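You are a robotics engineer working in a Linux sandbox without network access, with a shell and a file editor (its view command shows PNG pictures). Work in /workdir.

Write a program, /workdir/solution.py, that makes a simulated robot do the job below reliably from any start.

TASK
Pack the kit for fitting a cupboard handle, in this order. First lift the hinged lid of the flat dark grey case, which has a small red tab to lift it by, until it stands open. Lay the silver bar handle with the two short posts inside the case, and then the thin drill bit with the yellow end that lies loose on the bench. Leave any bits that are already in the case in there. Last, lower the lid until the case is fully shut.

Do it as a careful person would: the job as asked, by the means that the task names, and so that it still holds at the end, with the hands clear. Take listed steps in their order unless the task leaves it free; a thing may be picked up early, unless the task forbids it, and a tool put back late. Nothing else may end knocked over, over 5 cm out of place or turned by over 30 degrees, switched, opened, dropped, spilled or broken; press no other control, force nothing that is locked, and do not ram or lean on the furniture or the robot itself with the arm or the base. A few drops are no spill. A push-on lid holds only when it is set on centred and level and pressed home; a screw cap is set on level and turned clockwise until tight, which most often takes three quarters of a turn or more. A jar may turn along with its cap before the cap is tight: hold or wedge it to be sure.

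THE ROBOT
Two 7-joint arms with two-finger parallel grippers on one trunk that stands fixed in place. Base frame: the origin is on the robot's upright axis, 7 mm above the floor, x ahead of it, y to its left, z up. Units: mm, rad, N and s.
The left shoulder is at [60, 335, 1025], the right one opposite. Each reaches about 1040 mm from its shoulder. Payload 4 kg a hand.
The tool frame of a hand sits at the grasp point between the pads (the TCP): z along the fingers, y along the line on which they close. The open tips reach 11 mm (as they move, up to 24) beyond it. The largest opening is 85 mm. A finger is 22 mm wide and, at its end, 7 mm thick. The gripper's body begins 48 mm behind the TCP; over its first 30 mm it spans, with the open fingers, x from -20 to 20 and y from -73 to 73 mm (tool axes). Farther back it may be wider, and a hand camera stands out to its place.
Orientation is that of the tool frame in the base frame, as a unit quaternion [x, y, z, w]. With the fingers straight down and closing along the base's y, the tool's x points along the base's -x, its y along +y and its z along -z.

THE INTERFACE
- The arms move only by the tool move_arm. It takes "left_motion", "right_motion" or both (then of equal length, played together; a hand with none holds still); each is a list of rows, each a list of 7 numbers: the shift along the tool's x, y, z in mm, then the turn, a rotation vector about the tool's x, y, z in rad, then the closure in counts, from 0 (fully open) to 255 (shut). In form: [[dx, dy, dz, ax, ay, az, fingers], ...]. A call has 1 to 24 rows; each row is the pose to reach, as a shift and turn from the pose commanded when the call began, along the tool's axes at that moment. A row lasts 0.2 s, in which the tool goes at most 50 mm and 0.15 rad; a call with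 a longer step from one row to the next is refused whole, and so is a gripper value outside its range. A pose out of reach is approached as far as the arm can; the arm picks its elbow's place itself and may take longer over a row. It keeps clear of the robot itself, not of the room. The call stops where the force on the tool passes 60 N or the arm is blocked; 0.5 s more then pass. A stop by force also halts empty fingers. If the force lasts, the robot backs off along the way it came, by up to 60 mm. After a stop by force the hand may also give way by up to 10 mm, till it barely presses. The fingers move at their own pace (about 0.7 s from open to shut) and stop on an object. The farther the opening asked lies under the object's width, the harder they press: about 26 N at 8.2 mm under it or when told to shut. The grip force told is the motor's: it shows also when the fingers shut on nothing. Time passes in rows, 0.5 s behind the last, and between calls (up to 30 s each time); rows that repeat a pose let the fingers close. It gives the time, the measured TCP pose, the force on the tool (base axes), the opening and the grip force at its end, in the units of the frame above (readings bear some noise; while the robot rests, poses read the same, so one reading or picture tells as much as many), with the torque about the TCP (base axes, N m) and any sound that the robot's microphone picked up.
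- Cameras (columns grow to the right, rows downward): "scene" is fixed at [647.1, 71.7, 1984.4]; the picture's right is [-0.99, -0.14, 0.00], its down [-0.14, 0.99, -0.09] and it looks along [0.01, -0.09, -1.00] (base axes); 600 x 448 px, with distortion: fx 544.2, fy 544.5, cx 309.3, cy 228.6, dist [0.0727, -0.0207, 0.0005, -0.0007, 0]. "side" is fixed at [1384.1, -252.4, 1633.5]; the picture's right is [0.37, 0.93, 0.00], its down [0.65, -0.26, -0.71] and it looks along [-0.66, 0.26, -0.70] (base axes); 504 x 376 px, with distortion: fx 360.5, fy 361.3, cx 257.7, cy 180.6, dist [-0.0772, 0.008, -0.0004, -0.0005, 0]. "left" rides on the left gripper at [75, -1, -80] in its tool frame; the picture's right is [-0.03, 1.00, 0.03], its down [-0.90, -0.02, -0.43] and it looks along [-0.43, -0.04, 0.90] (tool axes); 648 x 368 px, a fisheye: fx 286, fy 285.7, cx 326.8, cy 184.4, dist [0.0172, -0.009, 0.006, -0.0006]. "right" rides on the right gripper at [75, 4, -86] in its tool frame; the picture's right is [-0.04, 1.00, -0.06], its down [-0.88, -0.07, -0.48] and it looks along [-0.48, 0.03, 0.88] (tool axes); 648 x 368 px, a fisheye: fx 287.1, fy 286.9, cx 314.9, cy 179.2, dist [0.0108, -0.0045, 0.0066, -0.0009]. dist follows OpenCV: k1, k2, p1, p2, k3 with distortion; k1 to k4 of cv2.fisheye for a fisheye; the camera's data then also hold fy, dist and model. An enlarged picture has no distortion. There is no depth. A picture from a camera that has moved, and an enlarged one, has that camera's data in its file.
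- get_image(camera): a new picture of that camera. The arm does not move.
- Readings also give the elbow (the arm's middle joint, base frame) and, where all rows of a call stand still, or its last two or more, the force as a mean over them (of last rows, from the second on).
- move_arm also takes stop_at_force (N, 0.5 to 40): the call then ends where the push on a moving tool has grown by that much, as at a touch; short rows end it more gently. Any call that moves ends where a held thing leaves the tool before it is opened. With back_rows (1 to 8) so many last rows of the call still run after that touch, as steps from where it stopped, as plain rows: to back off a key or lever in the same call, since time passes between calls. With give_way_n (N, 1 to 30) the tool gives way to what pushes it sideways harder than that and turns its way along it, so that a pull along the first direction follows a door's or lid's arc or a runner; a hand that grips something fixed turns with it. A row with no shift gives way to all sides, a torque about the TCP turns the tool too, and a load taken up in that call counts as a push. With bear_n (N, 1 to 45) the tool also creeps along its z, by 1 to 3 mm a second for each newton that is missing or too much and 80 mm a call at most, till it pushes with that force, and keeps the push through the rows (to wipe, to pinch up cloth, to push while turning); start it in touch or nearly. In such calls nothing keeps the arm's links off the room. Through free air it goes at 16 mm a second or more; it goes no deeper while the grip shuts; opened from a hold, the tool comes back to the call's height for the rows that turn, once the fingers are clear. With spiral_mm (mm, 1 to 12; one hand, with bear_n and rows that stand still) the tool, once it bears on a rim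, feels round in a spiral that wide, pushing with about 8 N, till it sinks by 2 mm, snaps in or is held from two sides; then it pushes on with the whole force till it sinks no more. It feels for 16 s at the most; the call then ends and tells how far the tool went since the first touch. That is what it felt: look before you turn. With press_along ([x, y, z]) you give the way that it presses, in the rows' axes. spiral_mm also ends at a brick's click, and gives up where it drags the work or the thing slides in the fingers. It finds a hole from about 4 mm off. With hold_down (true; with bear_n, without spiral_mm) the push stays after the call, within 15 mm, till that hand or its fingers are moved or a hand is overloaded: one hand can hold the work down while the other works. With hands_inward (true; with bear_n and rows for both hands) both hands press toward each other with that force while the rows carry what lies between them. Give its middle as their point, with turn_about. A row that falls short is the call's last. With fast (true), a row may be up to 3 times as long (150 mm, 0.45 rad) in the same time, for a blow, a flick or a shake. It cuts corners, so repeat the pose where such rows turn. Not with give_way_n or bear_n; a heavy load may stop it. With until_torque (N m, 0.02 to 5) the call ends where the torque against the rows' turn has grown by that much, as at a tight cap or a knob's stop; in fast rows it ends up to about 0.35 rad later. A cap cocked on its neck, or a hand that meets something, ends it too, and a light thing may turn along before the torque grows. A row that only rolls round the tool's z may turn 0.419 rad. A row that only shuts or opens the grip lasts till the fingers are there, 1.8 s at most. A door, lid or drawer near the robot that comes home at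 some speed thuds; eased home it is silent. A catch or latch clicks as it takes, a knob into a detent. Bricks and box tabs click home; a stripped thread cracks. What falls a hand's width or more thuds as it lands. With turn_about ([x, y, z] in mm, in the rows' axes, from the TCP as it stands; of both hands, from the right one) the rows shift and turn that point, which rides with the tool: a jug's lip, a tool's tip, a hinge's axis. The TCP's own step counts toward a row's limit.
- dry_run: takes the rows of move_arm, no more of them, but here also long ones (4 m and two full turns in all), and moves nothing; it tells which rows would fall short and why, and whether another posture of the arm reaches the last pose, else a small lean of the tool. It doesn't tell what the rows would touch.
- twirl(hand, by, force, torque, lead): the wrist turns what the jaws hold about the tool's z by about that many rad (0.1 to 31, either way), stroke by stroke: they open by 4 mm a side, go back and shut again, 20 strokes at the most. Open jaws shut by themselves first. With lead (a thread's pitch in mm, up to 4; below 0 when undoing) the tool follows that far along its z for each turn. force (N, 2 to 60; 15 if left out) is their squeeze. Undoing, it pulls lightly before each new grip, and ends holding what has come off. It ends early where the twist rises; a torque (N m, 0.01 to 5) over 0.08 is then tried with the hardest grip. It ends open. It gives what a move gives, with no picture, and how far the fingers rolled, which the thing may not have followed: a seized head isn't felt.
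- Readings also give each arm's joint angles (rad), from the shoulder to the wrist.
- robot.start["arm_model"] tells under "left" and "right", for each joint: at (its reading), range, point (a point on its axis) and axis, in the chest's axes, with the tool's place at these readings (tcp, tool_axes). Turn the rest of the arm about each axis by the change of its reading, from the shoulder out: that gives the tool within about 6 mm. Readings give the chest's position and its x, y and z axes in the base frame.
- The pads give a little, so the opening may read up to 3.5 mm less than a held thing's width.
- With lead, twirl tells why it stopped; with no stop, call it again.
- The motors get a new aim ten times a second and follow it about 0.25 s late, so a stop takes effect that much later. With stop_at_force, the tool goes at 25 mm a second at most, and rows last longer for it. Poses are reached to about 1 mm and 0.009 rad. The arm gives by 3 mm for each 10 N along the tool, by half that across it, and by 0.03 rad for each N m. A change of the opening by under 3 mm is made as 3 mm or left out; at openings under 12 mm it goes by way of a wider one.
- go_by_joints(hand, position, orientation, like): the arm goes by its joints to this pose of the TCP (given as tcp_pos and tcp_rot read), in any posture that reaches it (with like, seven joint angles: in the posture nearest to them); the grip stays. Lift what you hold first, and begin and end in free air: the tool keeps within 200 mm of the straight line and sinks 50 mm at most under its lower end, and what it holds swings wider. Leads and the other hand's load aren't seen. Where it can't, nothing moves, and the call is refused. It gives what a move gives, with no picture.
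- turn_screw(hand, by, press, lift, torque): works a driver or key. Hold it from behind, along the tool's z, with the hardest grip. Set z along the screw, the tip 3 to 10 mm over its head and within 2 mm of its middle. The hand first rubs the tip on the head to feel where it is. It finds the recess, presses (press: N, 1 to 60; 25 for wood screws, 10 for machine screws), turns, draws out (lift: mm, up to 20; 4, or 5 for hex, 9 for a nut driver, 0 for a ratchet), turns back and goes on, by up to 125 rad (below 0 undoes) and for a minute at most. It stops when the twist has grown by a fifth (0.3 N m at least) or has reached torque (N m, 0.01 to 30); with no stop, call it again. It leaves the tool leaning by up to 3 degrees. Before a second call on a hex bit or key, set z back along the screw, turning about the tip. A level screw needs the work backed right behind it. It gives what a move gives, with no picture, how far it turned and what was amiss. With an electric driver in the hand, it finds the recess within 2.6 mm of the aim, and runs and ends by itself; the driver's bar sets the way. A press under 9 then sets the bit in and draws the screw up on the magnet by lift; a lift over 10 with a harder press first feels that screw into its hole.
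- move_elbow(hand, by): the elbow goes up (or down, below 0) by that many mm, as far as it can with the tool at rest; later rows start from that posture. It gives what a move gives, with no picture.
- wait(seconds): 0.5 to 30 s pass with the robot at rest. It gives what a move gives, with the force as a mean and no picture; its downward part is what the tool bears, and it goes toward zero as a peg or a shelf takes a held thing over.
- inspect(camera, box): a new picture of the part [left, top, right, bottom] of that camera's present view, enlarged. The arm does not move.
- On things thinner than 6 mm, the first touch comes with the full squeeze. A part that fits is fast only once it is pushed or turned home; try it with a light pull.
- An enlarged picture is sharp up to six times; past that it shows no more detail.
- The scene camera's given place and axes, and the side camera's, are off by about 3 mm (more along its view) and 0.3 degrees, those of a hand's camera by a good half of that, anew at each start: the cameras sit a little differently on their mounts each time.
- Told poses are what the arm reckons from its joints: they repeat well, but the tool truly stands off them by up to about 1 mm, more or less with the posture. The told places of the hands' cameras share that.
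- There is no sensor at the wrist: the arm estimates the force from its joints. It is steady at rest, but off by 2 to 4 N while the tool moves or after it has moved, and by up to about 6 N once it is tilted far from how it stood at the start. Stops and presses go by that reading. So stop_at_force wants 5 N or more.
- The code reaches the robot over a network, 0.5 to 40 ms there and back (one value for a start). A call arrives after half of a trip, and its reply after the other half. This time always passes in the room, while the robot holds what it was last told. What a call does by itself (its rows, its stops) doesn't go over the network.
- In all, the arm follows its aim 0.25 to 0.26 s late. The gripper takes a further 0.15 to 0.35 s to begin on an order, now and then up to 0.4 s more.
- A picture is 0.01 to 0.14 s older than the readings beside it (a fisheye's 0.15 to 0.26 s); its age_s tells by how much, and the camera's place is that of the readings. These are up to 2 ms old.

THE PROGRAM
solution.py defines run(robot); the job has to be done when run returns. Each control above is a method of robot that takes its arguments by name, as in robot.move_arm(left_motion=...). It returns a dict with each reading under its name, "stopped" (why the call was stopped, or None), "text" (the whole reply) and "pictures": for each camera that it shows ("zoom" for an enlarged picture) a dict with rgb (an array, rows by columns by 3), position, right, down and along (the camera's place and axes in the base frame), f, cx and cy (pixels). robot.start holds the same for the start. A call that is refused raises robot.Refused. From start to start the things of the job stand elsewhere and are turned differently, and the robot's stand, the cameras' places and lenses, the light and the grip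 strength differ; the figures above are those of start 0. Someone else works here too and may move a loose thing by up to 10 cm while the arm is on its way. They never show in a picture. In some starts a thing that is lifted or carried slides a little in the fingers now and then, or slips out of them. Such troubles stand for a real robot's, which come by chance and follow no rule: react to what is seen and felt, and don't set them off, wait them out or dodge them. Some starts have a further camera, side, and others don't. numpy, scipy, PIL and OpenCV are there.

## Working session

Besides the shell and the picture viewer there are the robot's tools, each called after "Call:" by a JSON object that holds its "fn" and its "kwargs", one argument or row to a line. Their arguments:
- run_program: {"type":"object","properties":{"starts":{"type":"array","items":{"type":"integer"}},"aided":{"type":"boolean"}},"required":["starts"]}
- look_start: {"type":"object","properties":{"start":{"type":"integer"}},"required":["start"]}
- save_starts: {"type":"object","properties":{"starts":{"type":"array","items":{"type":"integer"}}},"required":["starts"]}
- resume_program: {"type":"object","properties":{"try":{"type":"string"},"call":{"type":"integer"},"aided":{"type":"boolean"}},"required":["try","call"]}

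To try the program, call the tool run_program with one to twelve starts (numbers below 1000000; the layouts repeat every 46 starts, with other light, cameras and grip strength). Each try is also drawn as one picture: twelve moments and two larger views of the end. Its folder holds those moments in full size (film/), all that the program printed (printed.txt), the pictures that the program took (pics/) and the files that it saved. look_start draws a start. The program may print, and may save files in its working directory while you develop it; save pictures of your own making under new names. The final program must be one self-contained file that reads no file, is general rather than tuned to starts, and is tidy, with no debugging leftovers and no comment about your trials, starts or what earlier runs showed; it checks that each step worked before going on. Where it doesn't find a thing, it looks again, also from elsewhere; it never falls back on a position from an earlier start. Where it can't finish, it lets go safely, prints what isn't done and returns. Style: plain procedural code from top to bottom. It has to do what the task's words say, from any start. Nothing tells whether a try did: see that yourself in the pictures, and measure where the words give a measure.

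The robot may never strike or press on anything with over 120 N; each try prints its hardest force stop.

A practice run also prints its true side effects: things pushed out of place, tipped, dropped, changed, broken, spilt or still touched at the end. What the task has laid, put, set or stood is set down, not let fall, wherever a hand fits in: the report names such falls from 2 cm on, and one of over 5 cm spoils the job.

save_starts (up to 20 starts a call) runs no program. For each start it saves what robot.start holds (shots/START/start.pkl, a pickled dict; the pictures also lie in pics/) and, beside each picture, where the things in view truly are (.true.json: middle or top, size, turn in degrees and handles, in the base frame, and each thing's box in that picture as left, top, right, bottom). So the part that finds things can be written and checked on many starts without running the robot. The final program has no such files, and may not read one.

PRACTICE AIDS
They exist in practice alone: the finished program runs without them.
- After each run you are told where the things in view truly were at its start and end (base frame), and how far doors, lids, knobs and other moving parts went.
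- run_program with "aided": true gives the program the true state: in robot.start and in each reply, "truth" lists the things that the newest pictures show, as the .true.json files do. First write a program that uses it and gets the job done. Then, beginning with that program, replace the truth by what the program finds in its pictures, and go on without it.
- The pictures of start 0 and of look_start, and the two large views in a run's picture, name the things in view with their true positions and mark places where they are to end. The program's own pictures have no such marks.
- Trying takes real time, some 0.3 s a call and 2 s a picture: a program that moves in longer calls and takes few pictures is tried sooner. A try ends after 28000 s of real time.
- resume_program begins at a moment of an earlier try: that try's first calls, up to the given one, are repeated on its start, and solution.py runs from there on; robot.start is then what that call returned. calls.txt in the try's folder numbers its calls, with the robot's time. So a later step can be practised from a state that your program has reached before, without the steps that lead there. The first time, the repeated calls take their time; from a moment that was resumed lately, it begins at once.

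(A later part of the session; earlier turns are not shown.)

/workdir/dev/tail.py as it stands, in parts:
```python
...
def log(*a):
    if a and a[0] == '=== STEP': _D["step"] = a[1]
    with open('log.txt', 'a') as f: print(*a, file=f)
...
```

Call:
{"fn": "run_program", "kwargs": {
  "starts": [44,2,14],
  "aided": true
}}

```text
start 44: the program ran to its end; ended at 254 s after 140 calls; force stops 0; side effects: none; picture: runs/016_start44/film.png
truly, at the start (base frame, mm): bit case lid middle [592.0, 284.0, 891.0], turned to -0.0 degrees (shut 0.0, open 100.0); bar handle middle [781.0, -37.0, 857.0], turned 178.0 degrees; bit case top [592.0, 286.0, 855.0], turned 8.0 degrees; drill bit middle [599.0, -98.0, 859.0], turned -8.0 degrees
truly, at the end (base frame, mm): bit case lid middle [578.0, 389.0, 977.0], turned to 100.0 degrees (shut 0.0, open 100.0); bar handle middle [581.0, 289.0, 876.0], turned -157.0 degrees; bit case top [591.0, 299.0, 855.0], turned 8.0 degrees; drill bit middle [694.0, 150.0, 859.0], turned -4.0 degrees; drill bit middle [580.0, 315.0, 862.0], turned 9.0 degrees; drill bit middle [604.0, 284.0, 863.0], turned 9.0 degrees; drill bit middle [594.0, 353.0, 862.0], turned 9.0 degrees; bit case middle [591.0, 299.0, 869.0], turned 8.0 degrees
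truly, parts that move: bit case lid turns from 0 (shut) to 100 (open) degrees: -0 at the start, -0 to 100 on the way, 100 at the end
not done: bit

start 2: the program ran to its end; ended at 141 s after 62 calls; force stops 0; side effects: bit case was pushed out of place; picture: runs/016_start2/film.png
truly, at the start (base frame, mm): bit case lid middle [770.0, 91.0, 886.0], turned to -0.0 degrees (shut 0.0, open 100.0); bar handle middle [867.0, -223.0, 852.0], turned -168.0 degrees; bit case top [770.0, 92.0, 850.0], turned 21.0 degrees; drill bit middle [596.0, -131.0, 854.0], turned -156.0 degrees
truly, at the end (base frame, mm): bit case lid middle [567.0, 201.0, 973.0], turned to 97.6 degrees (shut 0.0, open 100.0); bar handle middle [867.0, -223.0, 852.0], turned -168.0 degrees; bit case top [598.0, 119.0, 850.0], turned 21.0 degrees; drill bit middle [596.0, -131.0, 854.0], turned -156.0 degrees; drill bit middle [589.0, 170.0, 858.0], turned 21.0 degrees; drill bit middle [583.0, 131.0, 858.0], turned 21.0 degrees
truly, parts that move: bit case lid turns from 0 (shut) to 100 (open) degrees: -0 at the start, -0 to 97.6 on the way, 97.6 at the end
not done: open

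start 14: the program ran to its end; ended at 240 s after 123 calls; force stops 0; side effects: bit case was pushed out of place; picture: runs/016_start14/film.png
truly, at the start (base frame, mm): bit case lid middle [875.0, 324.0, 890.0], turned to -0.0 degrees (shut 0.0, open 100.0); bar handle middle [910.0, -60.0, 856.0], turned 146.0 degrees; bit case top [875.0, 325.0, 854.0], turned -9.0 degrees; drill bit middle [656.0, 90.0, 858.0], turned -165.0 degrees
truly, at the end (base frame, mm): bit case lid middle [650.0, 322.0, 977.0], turned to 90.8 degrees (shut 0.0, open 100.0); bar handle middle [910.0, -60.0, 856.0], turned 146.0 degrees; bit case top [634.0, 246.0, 854.0], turned -12.0 degrees; drill bit middle [656.0, 90.0, 858.0], turned -165.0 degrees; drill bit middle [630.0, 265.0, 862.0], turned -12.0 degrees
truly, parts that move: bit case lid turns from 0 (shut) to 100 (open) degrees: -0 at the start, -0 to 90.8 on the way, 90.8 at the end
not done: open
```

```bash
cd /workdir && cut -c1-330 runs/016_start44/log.txt | sed 's/ q \[[^]]*\]//' | cut -c1-260
```

```text
=== STEP survey
survey [] -> True case [591.2 285.9 845.9 278.5] real 2
=== STEP feel
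  1 go_b r n0 t9 [ 281.9 -236.  1165.9] F [0.  0.7 0.1] w 85.1 0.0 {'dq': 0.03} 
  2 go_b l n0 t17 [591.3 286.  983.6] F [ 0.1 -0.3  1.1] w 85.1 0.0 {'dq': 0.0} 
  3 move l n1 t18 [591.3 286.  983.9] F [ 0.1 -0.4  1.1] w 0.0 28.0  
  4 move l n4 t20 [591.5 285.8 933.8] F [ 0.2 -0.7  1.3] w 0.0 28.5  
  5 move l n14 t22 [591.2 285.6 918.9] F [-0.1  0.8  1.8] w 0.0 24.7 {'stop_at_force': 7} ["stopped in row 8 (left hand): the force on the tool changed by as much as was asked; the commanded pose now lies on the row's line, as far along as the tool got"]
  6 move l n3 t23 [591.  286.  984.3] F [-0.5 -0.8  0. ] w 0.0 28.2  
feel_height [] -> True case [591.2 285.9 850.9 278.5] real 31
=== STEP open
plan_work_place [] {'cost': 1.49} 1.8s
  7 go_b l n0 t30 [600.5 225.5 966.2] F [ 0.4 -0.1 -0.3] w 0.0 28.0 {'dq': 0.04} 
  8 move l n1 t31 [600.3 225.3 966.1] F [ 0.8  0.5 -0.1] w 85.1 0.0  
  PIC 1 {'camera': 'left'} true case [592. 286. 851. -82.] lid -0.0 [('bar h', [781.0, -37.0, 857.0], 178.0, 0), ('drill', [599.0, -98.0, 859.0], -8.0, 0)]
check_case ['left'] -> True case [591.8 289.4 850.9 278.5] real 46
  10 move l n1 t33 [600.3 225.3 966.1] F [ 0.8  0.5 -0.1] w 68.5 0.1  
  11 move l n2 t34 [603.9 206.5 927.5] F [0.5 0.1 0.3] w 68.5 0.1  
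  12 move l n8 t36 [605.2 198.4 902.5] F [ 0.7 -1.8 -0.4] w 68.5 0.1 {'stop_at_force': 10} 
  13 move l n1 t38 [604.9 200.4 903.3] F [-0.7 -0.5  3.5] w 49.9 35.2  
take_tab ['left'] -> True case [591.8 289.4 850.9 278.5] real 58
  14 move l n1 t39 [605.3 199.5 905.2] F [ 1.8  0.1 -4.5] w 49.9 34.7  
  15 go_b r n0 t45 [615.  135.2 918.1] F [-2.8 -1.7 -1.7] w 85.1 0.1 {'dq': 0.05} 
  16 move r n1 t47 [615.1 135.2 918.4] F [-2.8 -1.2 -2.3] w 0.0 28.2  
  17 move r n3 t48 [615.1 134.7 878.8] F [-1.1 -1.4  0. ] w 0.0 27.9  
  18 move r n10 t50 [607.2 179.1 877.5] F [-1.8 -0.6 -1. ] w 0.0 28.0 {'stop_at_force': 12} 
lift 0.0 push 0.0 [0. 0. 0.] [0. 0. 0.] [0. 0. 0.]
  19 move l n1 t51 [606.  199.1 905.8] F [ 0.9  5.6 -4.1] w 49.9 34.3  
  19 move r n1 t51 [608.8 181.3 878. ] F [-2.8 -6.3 -0.3] w 0.0 25.2  
lift 1.4 push 5.5 [ 0.9 -0.4 -0.9] [1.6 2.2 0.5] [-1.  -5.7  0.7]
  20 move l n1 t52 [607.2 199.  905.8] F [-0.4 10.6 -3. ] w 49.9 33.6  
  20 move r n1 t52 [609.9 181.5 878.2] F [ -2.1 -12.    1.7] w 0.0 24.4  
lift 0.3 push 11.2 [ 2.1 -0.5 -0.9] [2.7 2.4 0.7] [ -0.3 -11.4   2.7]
  21 move l n1 t52 [607.3 198.9 905.8] F [-3.2 14.8 -0.9] w 49.9 34.0  
  21 move r n1 t52 [609.8 181.6 878.3] F [ -0.4 -15.3   1.9] w 0.0 25.2  
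lift -1.8 push 14.7 [ 2.2 -0.6 -0.9] [2.6 2.5 0.8] [  1.4 -14.7   2.9]
  22 move l n1 t53 [607.5 198.9 906.4] F [-5.  16.5 -4.3] w 49.9 33.9  
  22 move r n1 t53 [609.5 181.6 878.3] F [  2.  -16.6   2.8] w 0.0 24.9  
lift 1.6 push 16.4 [ 2.4 -0.6 -0.3] [2.3 2.5 0.8] [  3.8 -16.    3.8]
  23 move l n1 t54 [607.2 198.8 912.8] F [-6.2 17.5 -0.9] w 49.9 33.9  
  23 move r n1 t54 [609.2 181.7 878.2] F [  5.2 -17.2   2.3] w 0.0 25.2  
lift -1.8 push 17.4 [ 2.1 -0.7  6.1] [2.  2.6 0.7] [  7.  -16.6   3.3]
  24 move l n1 t55 [607.3 199.  913.7] F [-5.9 18.2 -2. ] w 49.9 34.3  
  24 move r n1 t55 [608.8 182.  878.2] F [  5.  -20.5   4. ] w 0.0 24.3  
lift -0.7 push 20.7 [ 2.2 -0.5  7. ] [1.6 2.9 0.7] [  6.8 -19.9   5. ]
  25 move l n1 t55 [606.3 199.5 916.5] F [-7.7 17.2 -2.8] w 49.9 34.5  
  25 move r n1 t55 [608.1 182.5 878.2] F [  6.3 -20.7   4.5] w 0.0 25.1  
lift 0.1 push 21.1 [1.2 0.  9.8] [0.9 3.4 0.7] [  8.1 -20.1   5.5]
  26 move l n1 t56 [605.5 200.8 918.6] F [-7.6 18.  -2.8] w 49.9 34.4  
  26 move r n1 t56 [607.3 183.7 878.1] F [  6.8 -21.2   5.6] w 0.0 24.8  
lift 0.1 push 21.6 [ 0.4  1.3 11.9] [0.1 4.6 0.6] [  8.6 -20.6   6.6]
  27 move l n1 t57 [605.1 200.9 920.6] F [-7.8 16.  -1.7] w 49.9 34.1  
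  27 move r n1 t57 [606.9 183.8 877.9] F [  7.7 -18.4   4.9] w 0.0 24.5  
lift -1.0 push 19.0 [ 0.   1.4 13.9] [-0.3  4.7  0.4] [  9.5 -17.8   5.9]
  28 move l n6 t58 [605.5 199.3 925.5] F [-1.4 -0.8  0.1] w 49.9 34.4  
  28 move r n6 t58 [608.1 179.6 877.6] F [-3.   0.6 -1.2] w 0.0 27.9  
release_catch ['left'] -> True case [591.8 289.4 850.9 278.5] real 129
  29 move r n8 t61 [614.7 134.7 919. ] F [-1.6 -1.4 -2.3] w 0.0 27.4  
  30 move l n1 t62 [605.3 200.1 925.4] F [-1.1 -1.2 -0.4] w 49.9 20.5  
  31 move l n4 t63 [603.9 206.7 962.6] F [-0.9 -1.6  0.1] w 49.9 21.6  
  PIC 2 {'camera': 'right'} true case [591. 290. 851. -81.] lid 18.5 [('bar h', [781.0, -37.0, 857.0], 178.0, 0), ('drill', [599.0, -98.0, 859.0], -8.0, 0), ('drill', [604.0, 275.0, 862.0], 9.0, 3), ('drill', [579.0, 306.0, 862.0], 9.0, 2)]
  33 go_b r n0 t70 [ 281.9 -235.1 1165.9] F [ 0.6  1.  -0.4] w 0.0 27.9 {'dq': 0.03} 
  34 move l n20 t74 [ 578.3  388.4 1077.6] F [ 0.5 -1.4  2.8] w 49.9 20.9  
  35 move l n1 t76 [ 578.2  388.9 1077.6] F [ 0.6 -1.2  0.2] w 68.8 0.0  
  36 move l n3 t77 [ 580.3  372.4 1117.4] F [ 0.6 -0.8  0.2] w 68.5 0.1  
  37 go_b l n0 t78 [ 590.   259.3 1021.1] F [-0.4 -0.2 -0.1] w 68.5 0.0 {'dq': 0.02} 
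  38 move l n1 t80 [ 590.   259.4 1021.3] F [-0.6  0.1 -0.1] w 85.1 0.0  
  PIC 3 {'camera': 'left'} true case [591. 299. 851. -82.] lid 100.0 [('bar h', [781.0, -37.0, 857.0], 178.0, 0), ('drill', [599.0, -98.0, 859.0], -8.0, 0), ('drill', [605.0, 284.0, 862.0], 9.0, 3), ('drill', [580.0, 315.0, 862.0], 9.0, 2), ('drill', [594.0, 3
look_into_case [] ->  case [591.  299.  850.9 -82. ] real 189
=== STEP handle
plan_transfer ['handle'] {'cost': 2.65, 'hand': 'right', 'grasp': [-0.5, 0.0, -0.87], 'way': array([575.7, 299.9, 898.9, 203. ])} 0.2s
  40 go_b l n0 t85 [ 299.6  310.1 1165.8] F [0.2 0.  0. ] w 85.1 0.1 {'dq': 0.01} 
  41 go_b r n0 t89 [741.4 -21.9 937.8] F [-0.7 -0.8  0.8] w 0.0 28.2 {'dq': 0.02} 
  42 move r n1 t90 [741.4 -21.9 937.6] F [-0.6 -0.9  0.8] w 85.1 0.0  
  PIC 4 {'camera': 'right'} true case [591. 299. 851. -82.] lid 100.0 [('bar h', [781.0, -37.0, 857.0], 178.0, 0), ('drill', [599.0, -98.0, 859.0], -8.0, 0), ('drill', [605.0, 284.0, 862.0], 9.0, 3), ('drill', [580.0, 315.0, 862.0], 9.0, 2), ('drill', [594.0, 
  44 move r n1 t92 [741.3 -21.9 937.5] F [-0.6 -1.   0.7] w 35.5 0.0  
  45 move r n4 t93 [776.9 -23.2 897.7] F [-1.5 -0.3  0.2] w 35.5 0.1  
  46 move r n9 t95 [776.2 -23.7 875.7] F [-2.8 -0.6  6.4] w 35.8 0.8 {'stop_at_force': 7} 
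touch None [-2.8 -0.6  6.4]
  47 move r n1 t96 [776.2 -23.8 875.7] F [-1.1 -0.1  3.6] w 35.5 0.7  
backed -1.5846096908264826 [-1.1 -0.1  3.6]
  48 move r n1 t97 [776.7 -23.8 876.9] F [-0.3 -0.1  2.5] w 12.5 34.6  
  49 move r n5 t99 [776.4 -23.  923.8] F [-1.2 -0.2 -1. ] w 12.5 35.0  
  50 move r n24 t104 [568.9 296.7 922.1] F [-0.7 -1.4 -0.9] w 12.5 34.7  
  PIC 5 {'camera': 'right'} true case [591. 299. 851. -82.] lid 100.0 [('bar h', [579.0, 286.0, 902.0], -157.0, 0), ('drill', [599.0, -98.0, 859.0], -8.0, 0), ('drill', [580.0, 315.0, 862.0], 9.0, 2), ('drill', [605.0, 284.0, 862.0], 9.0, 3), ('drill', [594.0,
  52 move r n1 t105 [571.5 297.8 925.2] F [-1.1 -0.8 -0.6] w 12.5 35.0  
  53 move r n17 t108 [571.3 299.1 896.8] F [ 0.  -0.2  1.1] w 12.5 35.0 {'stop_at_force': 7} ["stopped in row 14 (right hand): the force on the tool changed by as much as was asked; the commanded pose now lies on the row's line, as far along as the tool got"]
laid 15.61539030917345 [ 0.  -0.2  1.1]
  54 move r n1 t110 [571.3 299.1 896.9] F [0.  0.2 0.4] w 20.5 0.0  
  55 move r n6 t112 [538.4 285.  957.8] F [ 0.4  0.1 -1. ] w 20.5 0.0  
  56 go_b r n0 t116 [ 549.4  226.1 1001.7] F [-0.9  0.6 -1.3] w 20.5 0.0 {'dq': 0.03} 
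  57 move r n1 t118 [ 549.3  226.1 1002. ] F [-0.8  0.6 -1.3] w 85.1 0.1  
  PIC 6 {'camera': 'right'} true case [591. 299. 851. -82.] lid 100.0 [('bar h', [581.0, 289.0, 876.0], -157.0, 6), ('drill', [599.0, -98.0, 859.0], -8.0, 0), ('drill', [604.0, 284.0, 863.0], 9.0, 0), ('drill', [580.0, 315.0, 862.0], 9.0, 2), ('drill', [594.0,
look_into_case [] ->  case [591.  299.  850.9 -82. ] real 250
=== STEP bit
plan_transfer ['bit'] None 0.4s
plan_draw ['bit'] {'cost': 0.27, 'hand': 'right', 'tools': [-0.0, -0.0, -1.0], 'goal': array([591.1, -72. , 851. ,  -8. ])} 0.9s
  59 go_b r n0 t121 [553.5 -94.4 961.1] F [ 0.1  1.  -0.4] w 85.1 0.0 {'dq': 0.01} 
  PIC 7 {'camera': 'right'} true case [591. 299. 851. -82.] lid 100.0 [('bar h', [581.0, 289.0, 876.0], -157.0, 6), ('drill', [599.0, -98.0, 859.0], -8.0, 0), ('drill', [604.0, 284.0, 863.0], 9.0, 0), ('drill', [580.0, 315.0, 862.0], 9.0, 2), ('drill', [594.0,
plan_draw ['bit'] {'cost': 0.27, 'hand': 'right', 'tools': [-0.0, -0.0, -1.0], 'goal': array([591.1, -72. , 851. ,  -8. ])} 0.9s
  61 go_b r n0 t123 [553.6 -93.7 961. ] F [ 0.   1.  -0.4] w 85.1 0.0 {'dq': 0.01} 
  62 move r n1 t125 [553.5 -93.6 961. ] F [ 0.   1.  -0.4] w 0.0 28.2  
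  63 move r n4 t126 [553.8 -93.1 902.4] F [ 0.1 -0.9  1.4] w 0.0 28.1  
  64 move r n7 t128 [554.6 -93.7 890.5] F [-0.1 -1.   0.8] w 0.0 25.5 {'stop_at_force': 7} ["stopped in row 7 (right hand): the force on the tool changed by as much as was asked; the commanded pose now lies on the row's line, as far along as the tool got"]
  65 move r n12 t131 [588.5 -73.9 890.3] F [-4.7 -2.3 12.2] w 0.0 24.5 {'bear_n': 12} 
  66 move r n4 t132 [588.1 -74.1 927. ] F [ 0.2 -0.5 -1.4] w 0.0 27.7  
draw_along [] -> True case [591.  299.  850.9 -82. ] real 274
  67 move r n1 t134 [588.1 -74.1 926.8] F [ 0.3 -0.5 -1.6] w 85.1 0.1  
  PIC 8 {'camera': 'right'} true case [591. 299. 851. -82.] lid 100.0 [('bar h', [581.0, 289.0, 876.0], -157.0, 6), ('drill', [633.0, -78.0, 859.0], -7.0, 0), ('drill', [604.0, 284.0, 863.0], 9.0, 0), ('drill', [580.0, 315.0, 862.0], 9.0, 2), ('drill', [594.0,
plan_transfer ['bit'] None 0.4s
plan_draw ['bit'] {'cost': 0.27, 'hand': 'right', 'tools': [-0.0, -0.0, -1.0], 'goal': array([610.3, -38.1, 851. ,  -7. ])} 1.1s
  69 go_b r n0 t136 [589.  -75.5 961.6] F [ 0.4  0.4 -1.4] w 85.1 0.0 {'dq': 0.01} 
  PIC 9 {'camera': 'right'} true case [591. 299. 851. -82.] lid 100.0 [('bar h', [581.0, 289.0, 876.0], -157.0, 6), ('drill', [633.0, -78.0, 859.0], -7.0, 0), ('drill', [604.0, 284.0, 863.0], 9.0, 0), ('drill', [580.0, 315.0, 862.0], 9.0, 2), ('drill', [594.0,
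plan_draw ['bit'] {'cost': 0.27, 'hand': 'right', 'tools': [-0.0, -0.0, -1.0], 'goal': array([610.3, -38.1, 851. ,  -7. ])} 1.1s
  71 go_b r n0 t138 [589.1 -75.7 961. ] F [ 0.1  0.6 -1.6] w 85.1 0.1 {'dq': 0.01} 
  72 move r n1 t140 [589.1 -75.7 961.1] F [ 0.   0.5 -1.5] w 0.0 28.3  
  73 move r n4 t141 [589.  -74.7 902.1] F [-0.2 -1.3  1.5] w 0.0 28.0  
  74 move r n7 t143 [589.1 -75.8 890.4] F [ 0.6 -1.3  1.3] w 0.0 27.0 {'stop_at_force': 7} ["stopped in row 7 (right hand): the force on the tool changed by as much as was asked; the commanded pose now lies on the row's line, as far along as the tool got"]
  75 move r n12 t146 [609.5 -41.3 890.3] F [-3.2 -4.3 12.9] w 0.0 25.2 {'bear_n': 12} 
  76 move r n4 t148 [608.3 -40.4 926.5] F [ 0.3  0.1 -1.4] w 0.0 28.1  
draw_along [] -> True case [591.  299.  850.9 -82. ] real 304
  77 move r n1 t149 [608.  -40.3 925.8] F [ 0.5  0.4 -1. ] w 85.1 0.0  
  PIC 10 {'camera': 'right'} true case [591. 299. 851. -82.] lid 100.0 [('bar h', [581.0, 289.0, 876.0], -157.0, 6), ('drill', [653.0, -43.0, 859.0], -7.0, 0), ('drill', [604.0, 284.0, 863.0], 9.0, 0), ('drill', [580.0, 315.0, 862.0], 9.0, 2), ('drill', [594.0
plan_transfer ['bit'] None 0.4s
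plan_draw ['bit'] {'cost': 0.27, 'hand': 'left', 'tools': [-0.0, 0.0, -1.0], 'goal': array([630.3,  -3.1, 851. ,  -7. ])} 1.2s
  79 go_b r n0 t154 [ 282.  -235.8 1165.6] F [-0.1  1.2 -0.6] w 85.1 0.0 {'dq': 0.01} 
  80 go_b l n0 t158 [609.1 -40.8 960.9] F [ 0.6  0.9 -0.6] w 85.1 0.0 {'dq': 0.02} 
  PIC 11 {'camera': 'left'} true case [591. 299. 851. -82.] lid 100.0 [('bar h', [581.0, 289.0, 876.0], -157.0, 6), ('drill', [653.0, -43.0, 859.0], -7.0, 0), ('drill', [604.0, 284.0, 863.0], 9.0, 0), ('drill', [580.0, 315.0, 862.0], 9.0, 2), ('drill', [594.0,
plan_draw ['bit'] {'cost': 0.27, 'hand': 'left', 'tools': [-0.0, 0.0, -1.0], 'goal': array([630.3,  -3.1, 851. ,  -7. ])} 1.2s
  82 go_b l n0 t160 [609.  -40.4 960.7] F [ 0.7  0.8 -0.6] w 85.1 0.0 {'dq': 0.02} 
  83 move l n1 t162 [609.  -40.4 960.7] F [ 0.6  0.9 -0.6] w 0.0 28.0  
  84 move l n4 t163 [608.8 -40.2 903.4] F [-0.5 -0.3  1.8] w 0.0 28.6  
  85 move l n8 t165 [608.7 -40.5 890.6] F [-0.2  0.7  0.4] w 0.0 24.9 {'stop_at_force': 7} ["stopped in row 8 (left hand): the force on the tool changed by as much as was asked; the commanded pose now lies on the row's line, as far along as the tool got"]
  86 move l n12 t168 [630.2  -8.1 890.7] F [ 0.2 -1.3 11.9] w 0.0 24.6 {'bear_n': 12} 
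  87 move l n4 t169 [628.7  -5.7 926.1] F [ 0.4 -0.8 -0.9] w 0.0 28.5  
draw_along [] -> True case [591.  299.  850.9 -82. ] real 345
  88 move l n1 t171 [628.7  -5.7 925.8] F [ 0.3 -0.8 -0.9] w 85.1 0.1  
  PIC 12 {'camera': 'left'} true case [591. 299. 851. -82.] lid 100.0 [('bar h', [581.0, 289.0, 876.0], -157.0, 6), ('drill', [673.0, -9.0, 859.0], -7.0, 0), ('drill', [604.0, 284.0, 863.0], 9.0, 0), ('drill', [580.0, 315.0, 862.0], 9.0, 2), ('drill', [594.0, 
plan_transfer ['bit'] None 0.4s
plan_draw ['bit'] {'cost': 0.27, 'hand': 'left', 'tools': [-0.0, 0.0, -1.0], 'goal': array([650.3,  30.9, 851. ,  -7. ])} 1.3s
  90 go_b l n0 t174 [629.2  -6.6 960.7] F [ 0.7 -0.9 -0.7] w 85.1 0.0 {'dq': 0.02} 
  PIC 13 {'camera': 'left'} true case [591. 299. 851. -82.] lid 100.0 [('bar h', [581.0, 289.0, 876.0], -157.0, 6), ('drill', [673.0, -9.0, 859.0], -7.0, 0), ('drill', [604.0, 284.0, 863.0], 9.0, 0), ('drill', [580.0, 315.0, 862.0], 9.0, 2), ('drill', [594.0, 
plan_draw ['bit'] {'cost': 0.27, 'hand': 'left', 'tools': [-0.0, 0.0, -1.0], 'goal': array([650.3,  30.9, 851. ,  -7. ])} 1.3s
  92 go_b l n0 t176 [628.9  -6.4 961.2] F [ 0.2 -0.9 -0.5] w 85.1 0.0 {'dq': 0.02} 
  93 move l n1 t178 [628.9  -6.6 961.3] F [ 0.1 -1.  -0.6] w 0.0 28.0  
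  94 move l n4 t179 [628.7  -6.  902.4] F [0.3 0.7 0.8] w 0.0 27.3  
  95 move l n7 t181 [628.9  -6.3 890.8] F [ 0.  -0.4  0.6] w 0.0 24.7 {'stop_at_force': 7} ["stopped in row 7 (left hand): the force on the tool changed by as much as was asked; the commanded pose now lies on the row's line, as far along as the tool got"]
  96 move l n12 t184 [649.4  25.6 890.8] F [-0.4 -1.5 11.9] w 0.0 24.6 {'bear_n': 12} 
  97 move l n4 t185 [648.8  28.  926.3] F [-0.1  0.3 -0.3] w 0.0 28.0  
draw_along [] -> True case [591.  299.  850.9 -82. ] real 383
  98 move l n1 t187 [648.8  27.9 926.1] F [-0.2  0.2 -0.2] w 84.8 0.0  
  PIC 14 {'camera': 'left'} true case [591. 299. 851. -82.] lid 100.0 [('bar h', [581.0, 289.0, 876.0], -157.0, 6), ('drill', [693.0, 26.0, 859.0], -6.0, 0), ('drill', [604.0, 284.0, 863.0], 9.0, 0), ('drill', [580.0, 315.0, 862.0], 9.0, 2), ('drill', [594.0, 
plan_transfer ['bit'] None 0.4s
plan_draw ['bit'] {'cost': 0.27, 'hand': 'left', 'tools': [-0.0, 0.0, -1.0], 'goal': array([660.6,  69.1, 851. ,  -6. ])} 1.4s
  100 go_b l n0 t190 [649.7  27.  962. ] F [-0.1  0.5  0.2] w 84.8 0.0 {'dq': 0.01} 
  PIC 15 {'camera': 'left'} true case [591. 299. 851. -82.] lid 100.0 [('bar h', [581.0, 289.0, 876.0], -157.0, 6), ('drill', [693.0, 26.0, 859.0], -6.0, 0), ('drill', [604.0, 284.0, 863.0], 9.0, 0), ('drill', [580.0, 315.0, 862.0], 9.0, 2), ('drill', [594.0, 
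plan_draw ['bit'] {'cost': 0.27, 'hand': 'left', 'tools': [-0.0, 0.0, -1.0], 'goal': array([660.6,  69.1, 851. ,  -6. ])} 1.4s
  102 go_b l n0 t192 [649.6  27.4 961.2] F [0.1 1.  0.5] w 84.8 0.0 {'dq': 0.01} 
  103 move l n1 t194 [649.6  27.4 961.2] F [0.1 1.1 0.5] w 0.0 27.7  
  104 move l n4 t195 [649.   28.5 903.6] F [-1.1 -0.3  0.4] w 0.0 28.0  
  105 move l n8 t197 [649.4  27.6 890.8] F [-0.1  0.3  1.1] w 0.0 24.8 {'stop_at_force': 7} ["stopped in row 8 (left hand): the force on the tool changed by as much as was asked; the commanded pose now lies on the row's line, as far along as the tool got"]
  106 move l n12 t200 [661.2  65.8 890.7] F [ 0.   0.  11.1] w 0.0 24.9 {'bear_n': 12} 
  107 move l n4 t201 [659.7  66.  926.9] F [ 0.7 -1.5 -0.8] w 0.0 28.0  
draw_along [] -> True case [591.  299.  850.9 -82. ] real 417
  108 move l n1 t203 [659.7  65.8 926.2] F [ 1.  -0.8 -0.8] w 85.1 0.1  
  PIC 16 {'camera': 'left'} true case [591. 299. 851. -82.] lid 100.0 [('bar h', [581.0, 289.0, 876.0], -157.0, 6), ('drill', [704.0, 65.0, 859.0], -5.0, 0), ('drill', [604.0, 284.0, 863.0], 9.0, 0), ('drill', [594.0, 353.0, 862.0], 9.0, 1)]
plan_transfer ['bit'] None 0.4s
plan_draw ['bit'] {'cost': 0.27, 'hand': 'left', 'tools': [-0.0, 0.0, -1.0], 'goal': array([681.2, 103.4, 851. ,  -5. ])} 1.4s
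  110 go_b l n0 t206 [659.7  66.1 961. ] F [-0.1 -0.7 -0.6] w 85.1 0.1 {'dq': 0.01} 
  PIC 17 {'camera': 'left'} true case [591. 299. 851. -82.] lid 100.0 [('bar h', [581.0, 289.0, 876.0], -157.0, 6), ('drill', [704.0, 65.0, 859.0], -5.0, 0), ('drill', [604.0, 284.0, 863.0], 9.0, 0), ('drill', [580.0, 315.0, 862.0], 9.0, 2), ('drill', [594.0, 
plan_draw ['bit'] {'cost': 0.27, 'hand': 'left', 'tools': [-0.0, 0.0, -1.0], 'goal': array([681.2, 103.4, 851. ,  -5. ])} 1.4s
  112 go_b l n0 t208 [659.7  66.2 961.1] F [-0.2 -0.7 -0.7] w 85.1 0.1 {'dq': 0.01} 
  113 move l n1 t210 [659.7  66.1 961.1] F [-0.3 -0.7 -0.7] w 0.0 27.7  
  114 move l n4 t211 [660.   66.1 903.9] F [ 0.6  0.1 -0.4] w 0.0 28.2  
  115 move l n8 t213 [659.1  66.3 890.8] F [-0.7  0.4  1.8] w 0.0 28.6 {'stop_at_force': 7} ["stopped in row 8 (left hand): the force on the tool changed by as much as was asked; the commanded pose now lies on the row's line, as far along as the tool got"]
  116 move l n12 t216 [680.   96.8 890.6] F [-2.4 -4.1 12.1] w 0.0 25.0 {'bear_n': 12} 
  117 move l n4 t218 [679.2 100.4 925.7] F [0.2 1.  0.7] w 0.0 28.6  
draw_along [] -> True case [591.  299.  850.9 -82. ] real 453
  118 move l n1 t219 [679.5 100.7 925.5] F [-0.3  0.5  1.2] w 84.8 0.1  
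  PIC 18 {'camera': 'left'} true case [591. 299. 851. -82.] lid 100.0 [('bar h', [581.0, 289.0, 876.0], -157.0, 6), ('drill', [724.0, 100.0, 859.0], -5.0, 0), ('drill', [604.0, 284.0, 863.0], 9.0, 0), ('drill', [594.0, 353.0, 862.0], 9.0, 1)]
plan_transfer ['bit'] None 0.4s
plan_draw ['bit'] {'cost': 0.27, 'hand': 'left', 'tools': [-0.0, 0.0, -1.0], 'goal': array([691.5, 142.4, 851. ,  -5. ])} 1.4s
  120 go_b l n0 t222 [681.  100.7 961.2] F [-0.6 -0.4  0. ] w 84.8 0.0 {'dq': 0.01} 
  PIC 19 {'camera': 'left'} true case [591. 299. 851. -82.] lid 100.0 [('bar h', [581.0, 289.0, 876.0], -157.0, 6), ('drill', [724.0, 100.0, 859.0], -5.0, 0), ('drill', [604.0, 284.0, 863.0], 9.0, 0), ('drill', [580.0, 315.0, 862.0], 9.0, 2), ('drill', [594.0,
plan_draw ['bit'] {'cost': 0.27, 'hand': 'left', 'tools': [-0.0, 0.0, -1.0], 'goal': array([691.5, 142.4, 851. ,  -5. ])} 1.4s
  122 go_b l n0 t224 [680.8 100.7 960.9] F [-0.4 -0.2  0.3] w 84.8 0.1 {'dq': 0.01} 
  123 move l n1 t226 [680.8 100.7 960.9] F [-0.5 -0.3  0.3] w 0.0 27.3  
  124 move l n4 t227 [679.4 101.1 902.5] F [-0.8 -0.8  0.1] w 0.0 27.5  
  125 move l n7 t229 [681.1 101.2 890.8] F [-0.5  1.1  1.1] w 0.0 27.5 {'stop_at_force': 7} ["stopped in row 7 (left hand): the force on the tool changed by as much as was asked; the commanded pose now lies on the row's line, as far along as the tool got"]
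  126 move l n12 t232 [691.7 138.6 890.8] F [ 0.7  0.3 11.9] w 0.0 25.1 {'bear_n': 12} 
  127 move l n4 t234 [690.9 138.9 926.5] F [-0.3  0.  -0.6] w 0.0 28.1  
draw_along [] -> True case [591.  299.  850.9 -82. ] real 485
  128 move l n1 t235 [690.3 139.4 926.1] F [-1.1 -0.8 -0.8] w 85.1 0.0  
  PIC 20 {'camera': 'left'} true case [591. 299. 851. -82.] lid 100.0 [('bar h', [581.0, 289.0, 876.0], -157.0, 6), ('drill', [734.0, 139.0, 859.0], -4.0, 0), ('drill', [604.0, 284.0, 863.0], 9.0, 0), ('drill', [580.0, 315.0, 862.0], 9.0, 2), ('drill', [594.0,
plan_transfer ['bit'] None 0.4s
plan_draw ['bit'] {'cost': 0.27, 'hand': 'left', 'tools': [-0.0, 0.0, -1.0], 'goal': array([652.5, 152.4, 851. ,  -4. ])} 1.2s
  130 go_b l n0 t238 [693.9 141.3 960.2] F [-0.1  0.2  0.1] w 85.1 0.0 {'dq': 0.01} 
  PIC 21 {'camera': 'left'} true case [591. 299. 851. -82.] lid 100.0 [('bar h', [581.0, 289.0, 876.0], -157.0, 6), ('drill', [734.0, 139.0, 859.0], -4.0, 0), ('drill', [604.0, 284.0, 863.0], 9.0, 0), ('drill', [580.0, 315.0, 862.0], 9.0, 2), ('drill', [594.0,
plan_draw ['bit'] {'cost': 0.27, 'hand': 'left', 'tools': [-0.0, 0.0, -1.0], 'goal': array([652.5, 152.4, 851. ,  -4. ])} 1.2s
  132 go_b l n0 t240 [694.  141.3 960.9] F [-0.2  0.4 -0.4] w 85.1 0.0 {'dq': 0.01} 
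  133 move l n1 t242 [694.  141.2 960.9] F [-0.2  0.5 -0.6] w 0.0 27.6  
  134 move l n4 t243 [694.1 141.3 903.3] F [1.  0.2 1.1] w 0.0 27.2  
  135 move l n8 t245 [694.4 141.  890.8] F [-0.5  0.2  0.2] w 0.0 24.8 {'stop_at_force': 7} ["stopped in row 8 (left hand): the force on the tool changed by as much as was asked; the commanded pose now lies on the row's line, as far along as the tool got"]
  136 move l n12 t248 [657.6 152.  890.7] F [ 1.6  0.1 12.2] w 0.0 25.0 {'bear_n': 12} 
  137 move l n4 t249 [655.6 152.1 926.6] F [ 0.5 -0.5 -0.5] w 0.0 27.2  
draw_along [] -> True case [591.  299.  850.9 -82. ] real 515
  138 move l n1 t251 [655.6 152.3 926.4] F [ 0.4 -0.5 -0.6] w 84.8 0.0  
  PIC 22 {'camera': 'left'} true case [591. 299. 851. -82.] lid 100.0 [('bar h', [581.0, 289.0, 876.0], -157.0, 6), ('drill', [694.0, 150.0, 859.0], -4.0, 0), ('drill', [604.0, 284.0, 863.0], 9.0, 0), ('drill', [580.0, 315.0, 862.0], 9.0, 2), ('drill', [594.0,
  140 go_b l n0 t254 [ 299.8  310.2 1166.1] F [ 0.  -1.4  0.2] w 84.8 0.1 {'dq': 0.04} 
```

View /workdir/runs/016_start44/film.png

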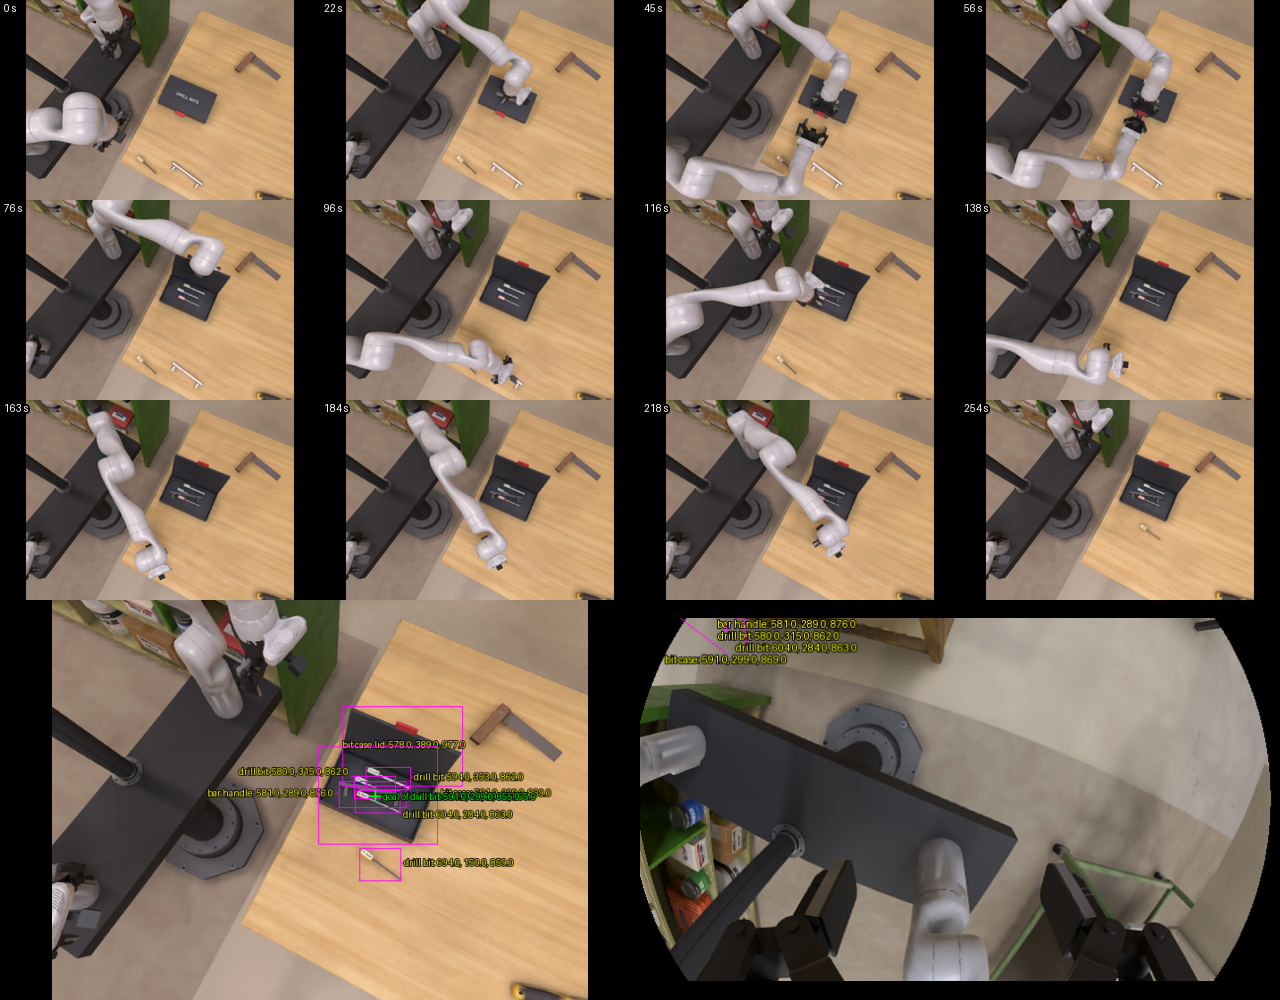

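```bash
cd /workdir && cat > dev/lg.sh <<'E'
#!/bin/bash
# compact log: lg.sh dir [from] [to]
sed -e 's/ q \[[^]]*\]//' -e 's/the force on the tool changed by as much as was asked.*/TOUCH/' -e "s/{'stop_at_force': \([0-9]*\)}/saf\1/" -e 's/  */ /g' -e "s/{'dq': 0.0[0-9]*}//" -e 's/\["stopped in row/[row/' $1/log.txt | sed -n "${2:-1},${3:-9999}p" | cut -c1-${W:-170}
E
chmod +x dev/lg.sh; cat dev/mont.py; dev/lg.sh runs/016_start2 10; cat > dev/vw.py <<'E'
import sys,pickle,cv2,numpy as np
from mont import mont
from PIL import Image
d=sys.argv[1]; ims=[pickle.load(open(f'{d}/view{int(n):02d}.pkl','rb'))['picture']['rgb'] for n in sys.argv[2:]]
H=max(i.shape[0] for i in ims); W=max(i.shape[1] for i in ims)
ims=[np.pad(i,((0,H-i.shape[0]),(0,W-i.shape[1]),(0,0))) for i in ims]
if len(ims)%2: ims.append(0*ims[0])
Image.fromarray(np.vstack([np.hstack(ims[i:i+2]) for i in range(0,len(ims),2)])).save('/workdir/dev/m0.png')
E
python3 dev/vw.py runs/016_start44 1 2 3 4 5 6
```

```text
import sys,cv2,numpy as np
def mont(files,out,cols,w=600,h=448,labels=None):
    ims=[]
    for i,f in enumerate(files):
        im=cv2.imread(f) if isinstance(f,str) else f
        s=min(w/im.shape[1],h/im.shape[0]); im=cv2.resize(im,None,fx=s,fy=s,interpolation=cv2.INTER_AREA if s<1 else cv2.INTER_CUBIC)
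        c=np.zeros((h,w,3),np.uint8); c[:min(h,im.shape[0]),:min(w,im.shape[1])]=im[:h,:w]
        if labels: cv2.putText(c,str(labels[i]),(5,22),0,0.7,(0,0,255),2)
        ims.append(c)
    while len(ims)%cols: ims.append(np.zeros((h,w,3),np.uint8))
    cv2.imwrite(out,np.vstack([np.hstack(ims[i:i+cols]) for i in range(0,len(ims),cols)]))
feel_height [] -> True case [768.3 92.8 846.1 291.1] real 32
=== STEP open
plan_work_place [] {'cost': 3.96, 'hand': 'left', 'pinch': [0.5, 0.0, -0.87], 'way': array([600.3, 116.8, 846.1, 291.1])} 5.7s
 7 go_b l n0 t36 [788.3 41.1 958.4] F [ 3.7 1.9 -1.3] w 0.0 34.1  
 8 move l n1 t38 [788.3 41.1 958.7] F [ 3.7 2.1 -1.3] w 85.2 0.1 
 PIC 1 {'camera': 'left'} true case [770. 92. 846. -69.] lid -0.0 [('bar h', [867.0, -223.0, 852.0], -168.0, 0), ('drill', [596.0, -131.0, 854.0], -156.0, 0)]
check_case ['left'] -> True case [768.6 91.5 846.1 291.2] real 58
 10 move l n1 t40 [788.3 41.1 958.6] F [ 3.6 2.1 -1.3] w 68.4 0.0 
 11 move l n2 t40 [797.9 14.6 921.2] F [ 1.2 2.4 -0.9] w 68.4 0.1 
 12 move l n8 t42 [801.7 7.2 898. ] F [ 1.6 1.8 -0.1] w 68.4 0.0 saf10 
 13 move l n1 t45 [801.7 7.8 897. ] F [2. 1. 0.3] w 50.1 42.3 
take_tab ['left'] -> True case [768.6 91.5 846.1 291.2] real 70
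 14 move l n24 t50 [640.4 31.3 897.4] F [ 2.8 1.9 -2.5] w 50.1 41.7 
 15 move l n1 t51 [633.3 31.7 898.1] F [ 2.4 1.5 -2.2] w 50.1 42.5 
 16 move l n1 t53 [632.8 32. 898.6] F [ 2.5 -0.8 -0.7] w 68.0 0.2 
 17 move l n5 t54 [620.2 65.4 958.6] F [ 2.7 1.4 -1.3] w 68.0 0.1 
slide_case [] -> True case [601.1 116.3 846.1 -69. ] real 93
 18 go_b l n0 t56 [623.2 59.3 960.4] F [ 1.6 1.2 -0.3] w 68.0 0.1  
 19 move l n1 t57 [623.2 59.2 961.7] F [2.5 0.8 0.1] w 85.2 0.2 
 PIC 2 {'camera': 'left'} true case [601. 116. 846. -69.] lid -0.0 [('bar h', [867.0, -223.0, 852.0], -168.0, 0), ('drill', [596.0, -131.0, 854.0], -156.0, 0)]
check_case ['left'] -> True case [599.7 115.2 846.1 -68.8] real 98
 21 move l n1 t58 [623.2 59.2 961.6] F [2.7 0.6 0. ] w 68.0 0.1 
 22 move l n2 t59 [630.2 36.2 922.3] F [2.2 2.3 0.6] w 68.0 0.1 
 23 move l n7 t61 [631.4 30.3 897.3] F [3.1 0.8 0. ] w 68.0 0.0 saf10 
 24 move l n1 t63 [632. 31.4 898. ] F [ 2.1 2.8 -1.5] w 50.1 42.3 
take_tab ['left'] -> True case [599.7 115.2 846.1 -68.8] real 109
 25 move l n1 t64 [631.5 31.5 900.8] F [ 1.2 0.7 -4.2] w 50.1 42.2 
 26 go_b r n0 t70 [656. -30.5 913.4] F [ 1.8 -5.1 -4.1] w 85.2 0.0  
 27 move r n1 t72 [656.2 -30.5 913.6] F [ 1.8 -5. -4.1] w 0.0 34.5 
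 28 move r n3 t73 [655.7 -31.1 873.1] F [-0.1 -5.4 -4.5] w 0.0 34.8 
 29 move r n10 t76 [640. 11.2 874.5] F [ 1.7 -3.9 -4.6] w 0.0 33.7 saf12 
lift 0.0 push 0.0 [0. 0. 0.] [0. 0. 0.] [0. 0. 0.]
 30 move l n1 t76 [634.3 29.2 901.1] F [-0.8 4.8 -3.5] w 50.1 42.6 
 30 move r n1 t76 [639.4 14.1 873.2] F [ 2.2 -7.2 -4.5] w 0.0 33.0 
lift -0.9 push 3.3 [ 2. -1.5 -0.7] [-0.6 2.9 -1.3] [ 0.5 -3.3 0.1]
 31 move l n1 t77 [635. 28.2 901. ] F [-2.5 10. -4.7] w 50.1 43.1 
 31 move r n1 t77 [639.9 13.3 873.4] F [ 5.3 -11.6 -6.3] w 0.0 33.0 
lift 0.3 push 8.5 [ 2.7 -2.5 -0.8] [-0.1 2.1 -1.1] [ 3.6 -7.7 -1.7]
 32 move l n1 t78 [635.9 27.7 900.6] F [-5.8 15.3 -2.2] w 50.1 42.8 
 32 move r n1 t78 [640.4 12.9 873.2] F [ 8.5 -15.8 -8.1] w 0.0 33.1 
lift -2.2 push 13.6 [ 3.6 -3. -1.2] [ 0.4 1.7 -1.3] [ 6.8 -11.9 -3.5]
 33 move l n1 t78 [636.3 28. 901.6] F [-9.1 17.5 -3. ] w 50.1 43.0 
 33 move r n1 t78 [640.4 13.1 874.4] F [ 9.8 -19.9 -8. ] w 0.0 32.8 
lift -1.4 push 17.8 [ 4. -2.7 -0.2] [ 0.4 1.9 -0.1] [ 8.1 -16. -3.4]
 34 move l n1 t79 [636. 29.1 902.1] F [-8.3 17.6 -5.9] w 50.1 42.7 
 34 move r n1 t79 [640. 14. 874.9] F [ 9.4 -21.2 -6.5] w 0.0 33.0 
lift 1.5 push 18.9 [ 3.7 -1.6 0.3] [0. 2.8 0.4] [ 7.7 -17.3 -1.9]
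 35 move l n1 t80 [635.2 29.4 903.2] F [-9.2 19.4 -7. ] w 50.1 43.0 
 35 move r n1 t80 [639.4 14.3 875.6] F [ 11.2 -21.8 -6. ] w 0.0 32.8 
lift 2.6 push 20.1 [ 2.9 -1.3 1.4] [-0.6 3.1 1.1] [ 9.5 -17.9 -1.4]
 36 move l n1 t80 [634.4 30.8 904.4] F [-8.3 18.4 -9.1] w 50.1 42.7 
 36 move r n1 t80 [638.4 15.6 876.4] F [ 10.5 -23. -2.8] w 0.0 32.8 
lift 4.7 push 21.0 [2.1 0.1 2.6] [-1.6 4.4 1.9] [ 8.8 -19.1 1.8]
 37 move l n1 t81 [633.8 31.8 905. ] F [ -8.7 17.2 -11.5] w 50.1 42.9 
 37 move r n1 t81 [638. 16.8 877.1] F [ 11.7 -20.4 -0.1] w 0.0 32.7 
lift 7.1 push 19.0 [1.5 1.1 3.2] [-2. 5.6 2.6] [ 10. -16.5 4.5]
 38 move l n1 t82 [633.7 31.6 905. ] F [ -7. 17.3 -14.3] w 50.1 42.6 
 38 move r n1 t82 [638. 16.6 876.8] F [ 10.2 -20.9 2.7] w 0.0 33.2 
lift 9.9 push 18.9 [1.4 0.9 3.2] [-2. 5.4 2.3] [ 8.5 -17. 7.3]
 39 move l n1 t83 [633.7 31.7 906.3] F [ -5.4 16.6 -17.1] w 50.1 43.1 
 39 move r n1 t83 [638.1 16.6 878. ] F [ 9.1 -20.7 4.9] w 0.0 33.1 
lift 12.7 push 18.3 [1.4 1. 4.5] [-1.9 5.4 3.5] [ 7.4 -16.8 9.5]
 40 move l n1 t83 [635.1 28.3 920.1] F [-7.2 17.6 -3.4] w 50.1 42.9 
 40 move r n1 t83 [638.4 15. 870.2] F [ 11.5 -21.4 -0.3] w 0.0 33.1 
lift -1.0 push 19.9 [ 2.8 -2.4 18.3] [-1.6 3.8 -4.3] [ 9.8 -17.5 4.3]
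 41 move l n6 t85 [632.2 30. 921.1] F [ 2.2 -0.1 -1.9] w 50.1 42.3 
 41 move r n6 t85 [640.2 11.5 874.2] F [ 0.7 -3.4 -4.8] w 0.0 34.6 
release_catch ['left'] -> True case [599.7 115.2 846.1 -68.8] real 178
 42 move r n8 t87 [656. -30.5 913.5] F [ 1.5 -5. -4. ] w 0.0 35.1 
 43 move l n1 t88 [631.5 30.6 920.2] F [ 2.3 1.5 -0.6] w 50.1 22.7 
 44 move l n4 t90 [629.6 38.2 957.8] F [ 2.9 0.8 -3.4] w 50.1 22.7 
 PIC 3 {'camera': 'right'} true case [599. 117. 846. -69.] lid 19.6 [('bar h', [867.0, -223.0, 852.0], -168.0, 0), ('drill', [596.0, -131.0, 854.0], -156.0, 0), ('drill',
 46 go_b r n0 t96 [ 298.2 -294.9 1165.5] F [ 0.5 -1.8 0.1] w 0.0 34.5  
 47 move l n20 t100 [ 570.7 191.8 1074.4] F [ 1.5 -0.4 -0.8] w 43.9 0.0 ['stopped in row 19 (left hand): the held thing left the tool; the commanded pose is now the measu
 48 move l n1 t101 [ 570.6 191.7 1074.3] F [ 1.1 0.2 -1.1] w 62.4 0.0 
 49 move l n5 t103 [ 571.8 188.7 1144.1] F [-0.8 0.7 -1.6] w 62.0 0.1 
 50 go_b l n0 t106 [621.7 57.9 961.3] F [ 1.9 2.2 -0.6] w 62.4 0.1  
 51 move l n1 t108 [621.7 58. 961.3] F [ 1.8 2.3 -0.4] w 85.2 0.0 
 PIC 4 {'camera': 'left'} true case [598. 119. 846. -69.] lid 95.9 [('bar h', [867.0, -223.0, 852.0], -168.0, 0), ('drill', [596.0, -131.0, 854.0], -156.0, 0), ('drill', 
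 53 go_b l n0 t114 [ 288. 253.2 1165.6] F [ 1.2 1.5 -2.4] w 85.2 0.1  
 PIC 5 {'camera': 'scene'} true case [598. 119. 846. -69.] lid 97.3 [('bar h', [867.0, -223.0, 852.0], -168.0, 0), ('drill', [596.0, -131.0, 854.0], -156.0, 0), ('drill',
check_case ['left'] -> False case [599.7 115.2 846.1 -68.8] real 243
take_tab ['left'] -> False case [599.7 115.2 846.1 -68.8] real 243
 55 go_b l n0 t121 [622. 58.3 960.9] F [ 0. 1.9 -0.4] w 85.2 0.1  
 PIC 6 {'camera': 'left'} true case [598. 119. 846. -69.] lid 97.3 [('bar h', [867.0, -223.0, 852.0], -168.0, 0), ('drill', [596.0, -131.0, 854.0], -156.0, 0), ('drill', 
 57 go_b l n0 t128 [ 288.8 253.4 1166.2] F [1.2 0.6 0.4] w 85.2 0.0  
 PIC 7 {'camera': 'scene'} true case [598. 119. 846. -69.] lid 97.6 [('bar h', [867.0, -223.0, 852.0], -168.0, 0), ('drill', [596.0, -131.0, 854.0], -156.0, 0), ('drill',
check_case ['left'] -> False case [599.7 115.2 846.1 -68.8] real 265
take_tab ['left'] -> False case [599.7 115.2 846.1 -68.8] real 265
 59 go_b l n0 t134 [621.8 57.9 960.4] F [2.7 1.6 1.2] w 85.2 0.1  
 PIC 8 {'camera': 'left'} true case [598. 119. 846. -69.] lid 97.6 [('bar h', [867.0, -223.0, 852.0], -168.0, 0), ('drill', [596.0, -131.0, 854.0], -156.0, 0), ('drill', 
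 61 go_b l n0 t141 [ 288.6 253.4 1166.2] F [ 1.6 1.7 -1.3] w 85.2 0.1  
 PIC 9 {'camera': 'scene'} true case [598. 119. 846. -69.] lid 97.6 [('bar h', [867.0, -223.0, 852.0], -168.0, 0), ('drill', [596.0, -131.0, 854.0], -156.0, 0), ('drill',
check_case ['left'] -> False case [599.7 115.2 846.1 -68.8] real 285
take_tab ['left'] -> False case [599.7 115.2 846.1 -68.8] real 285
```

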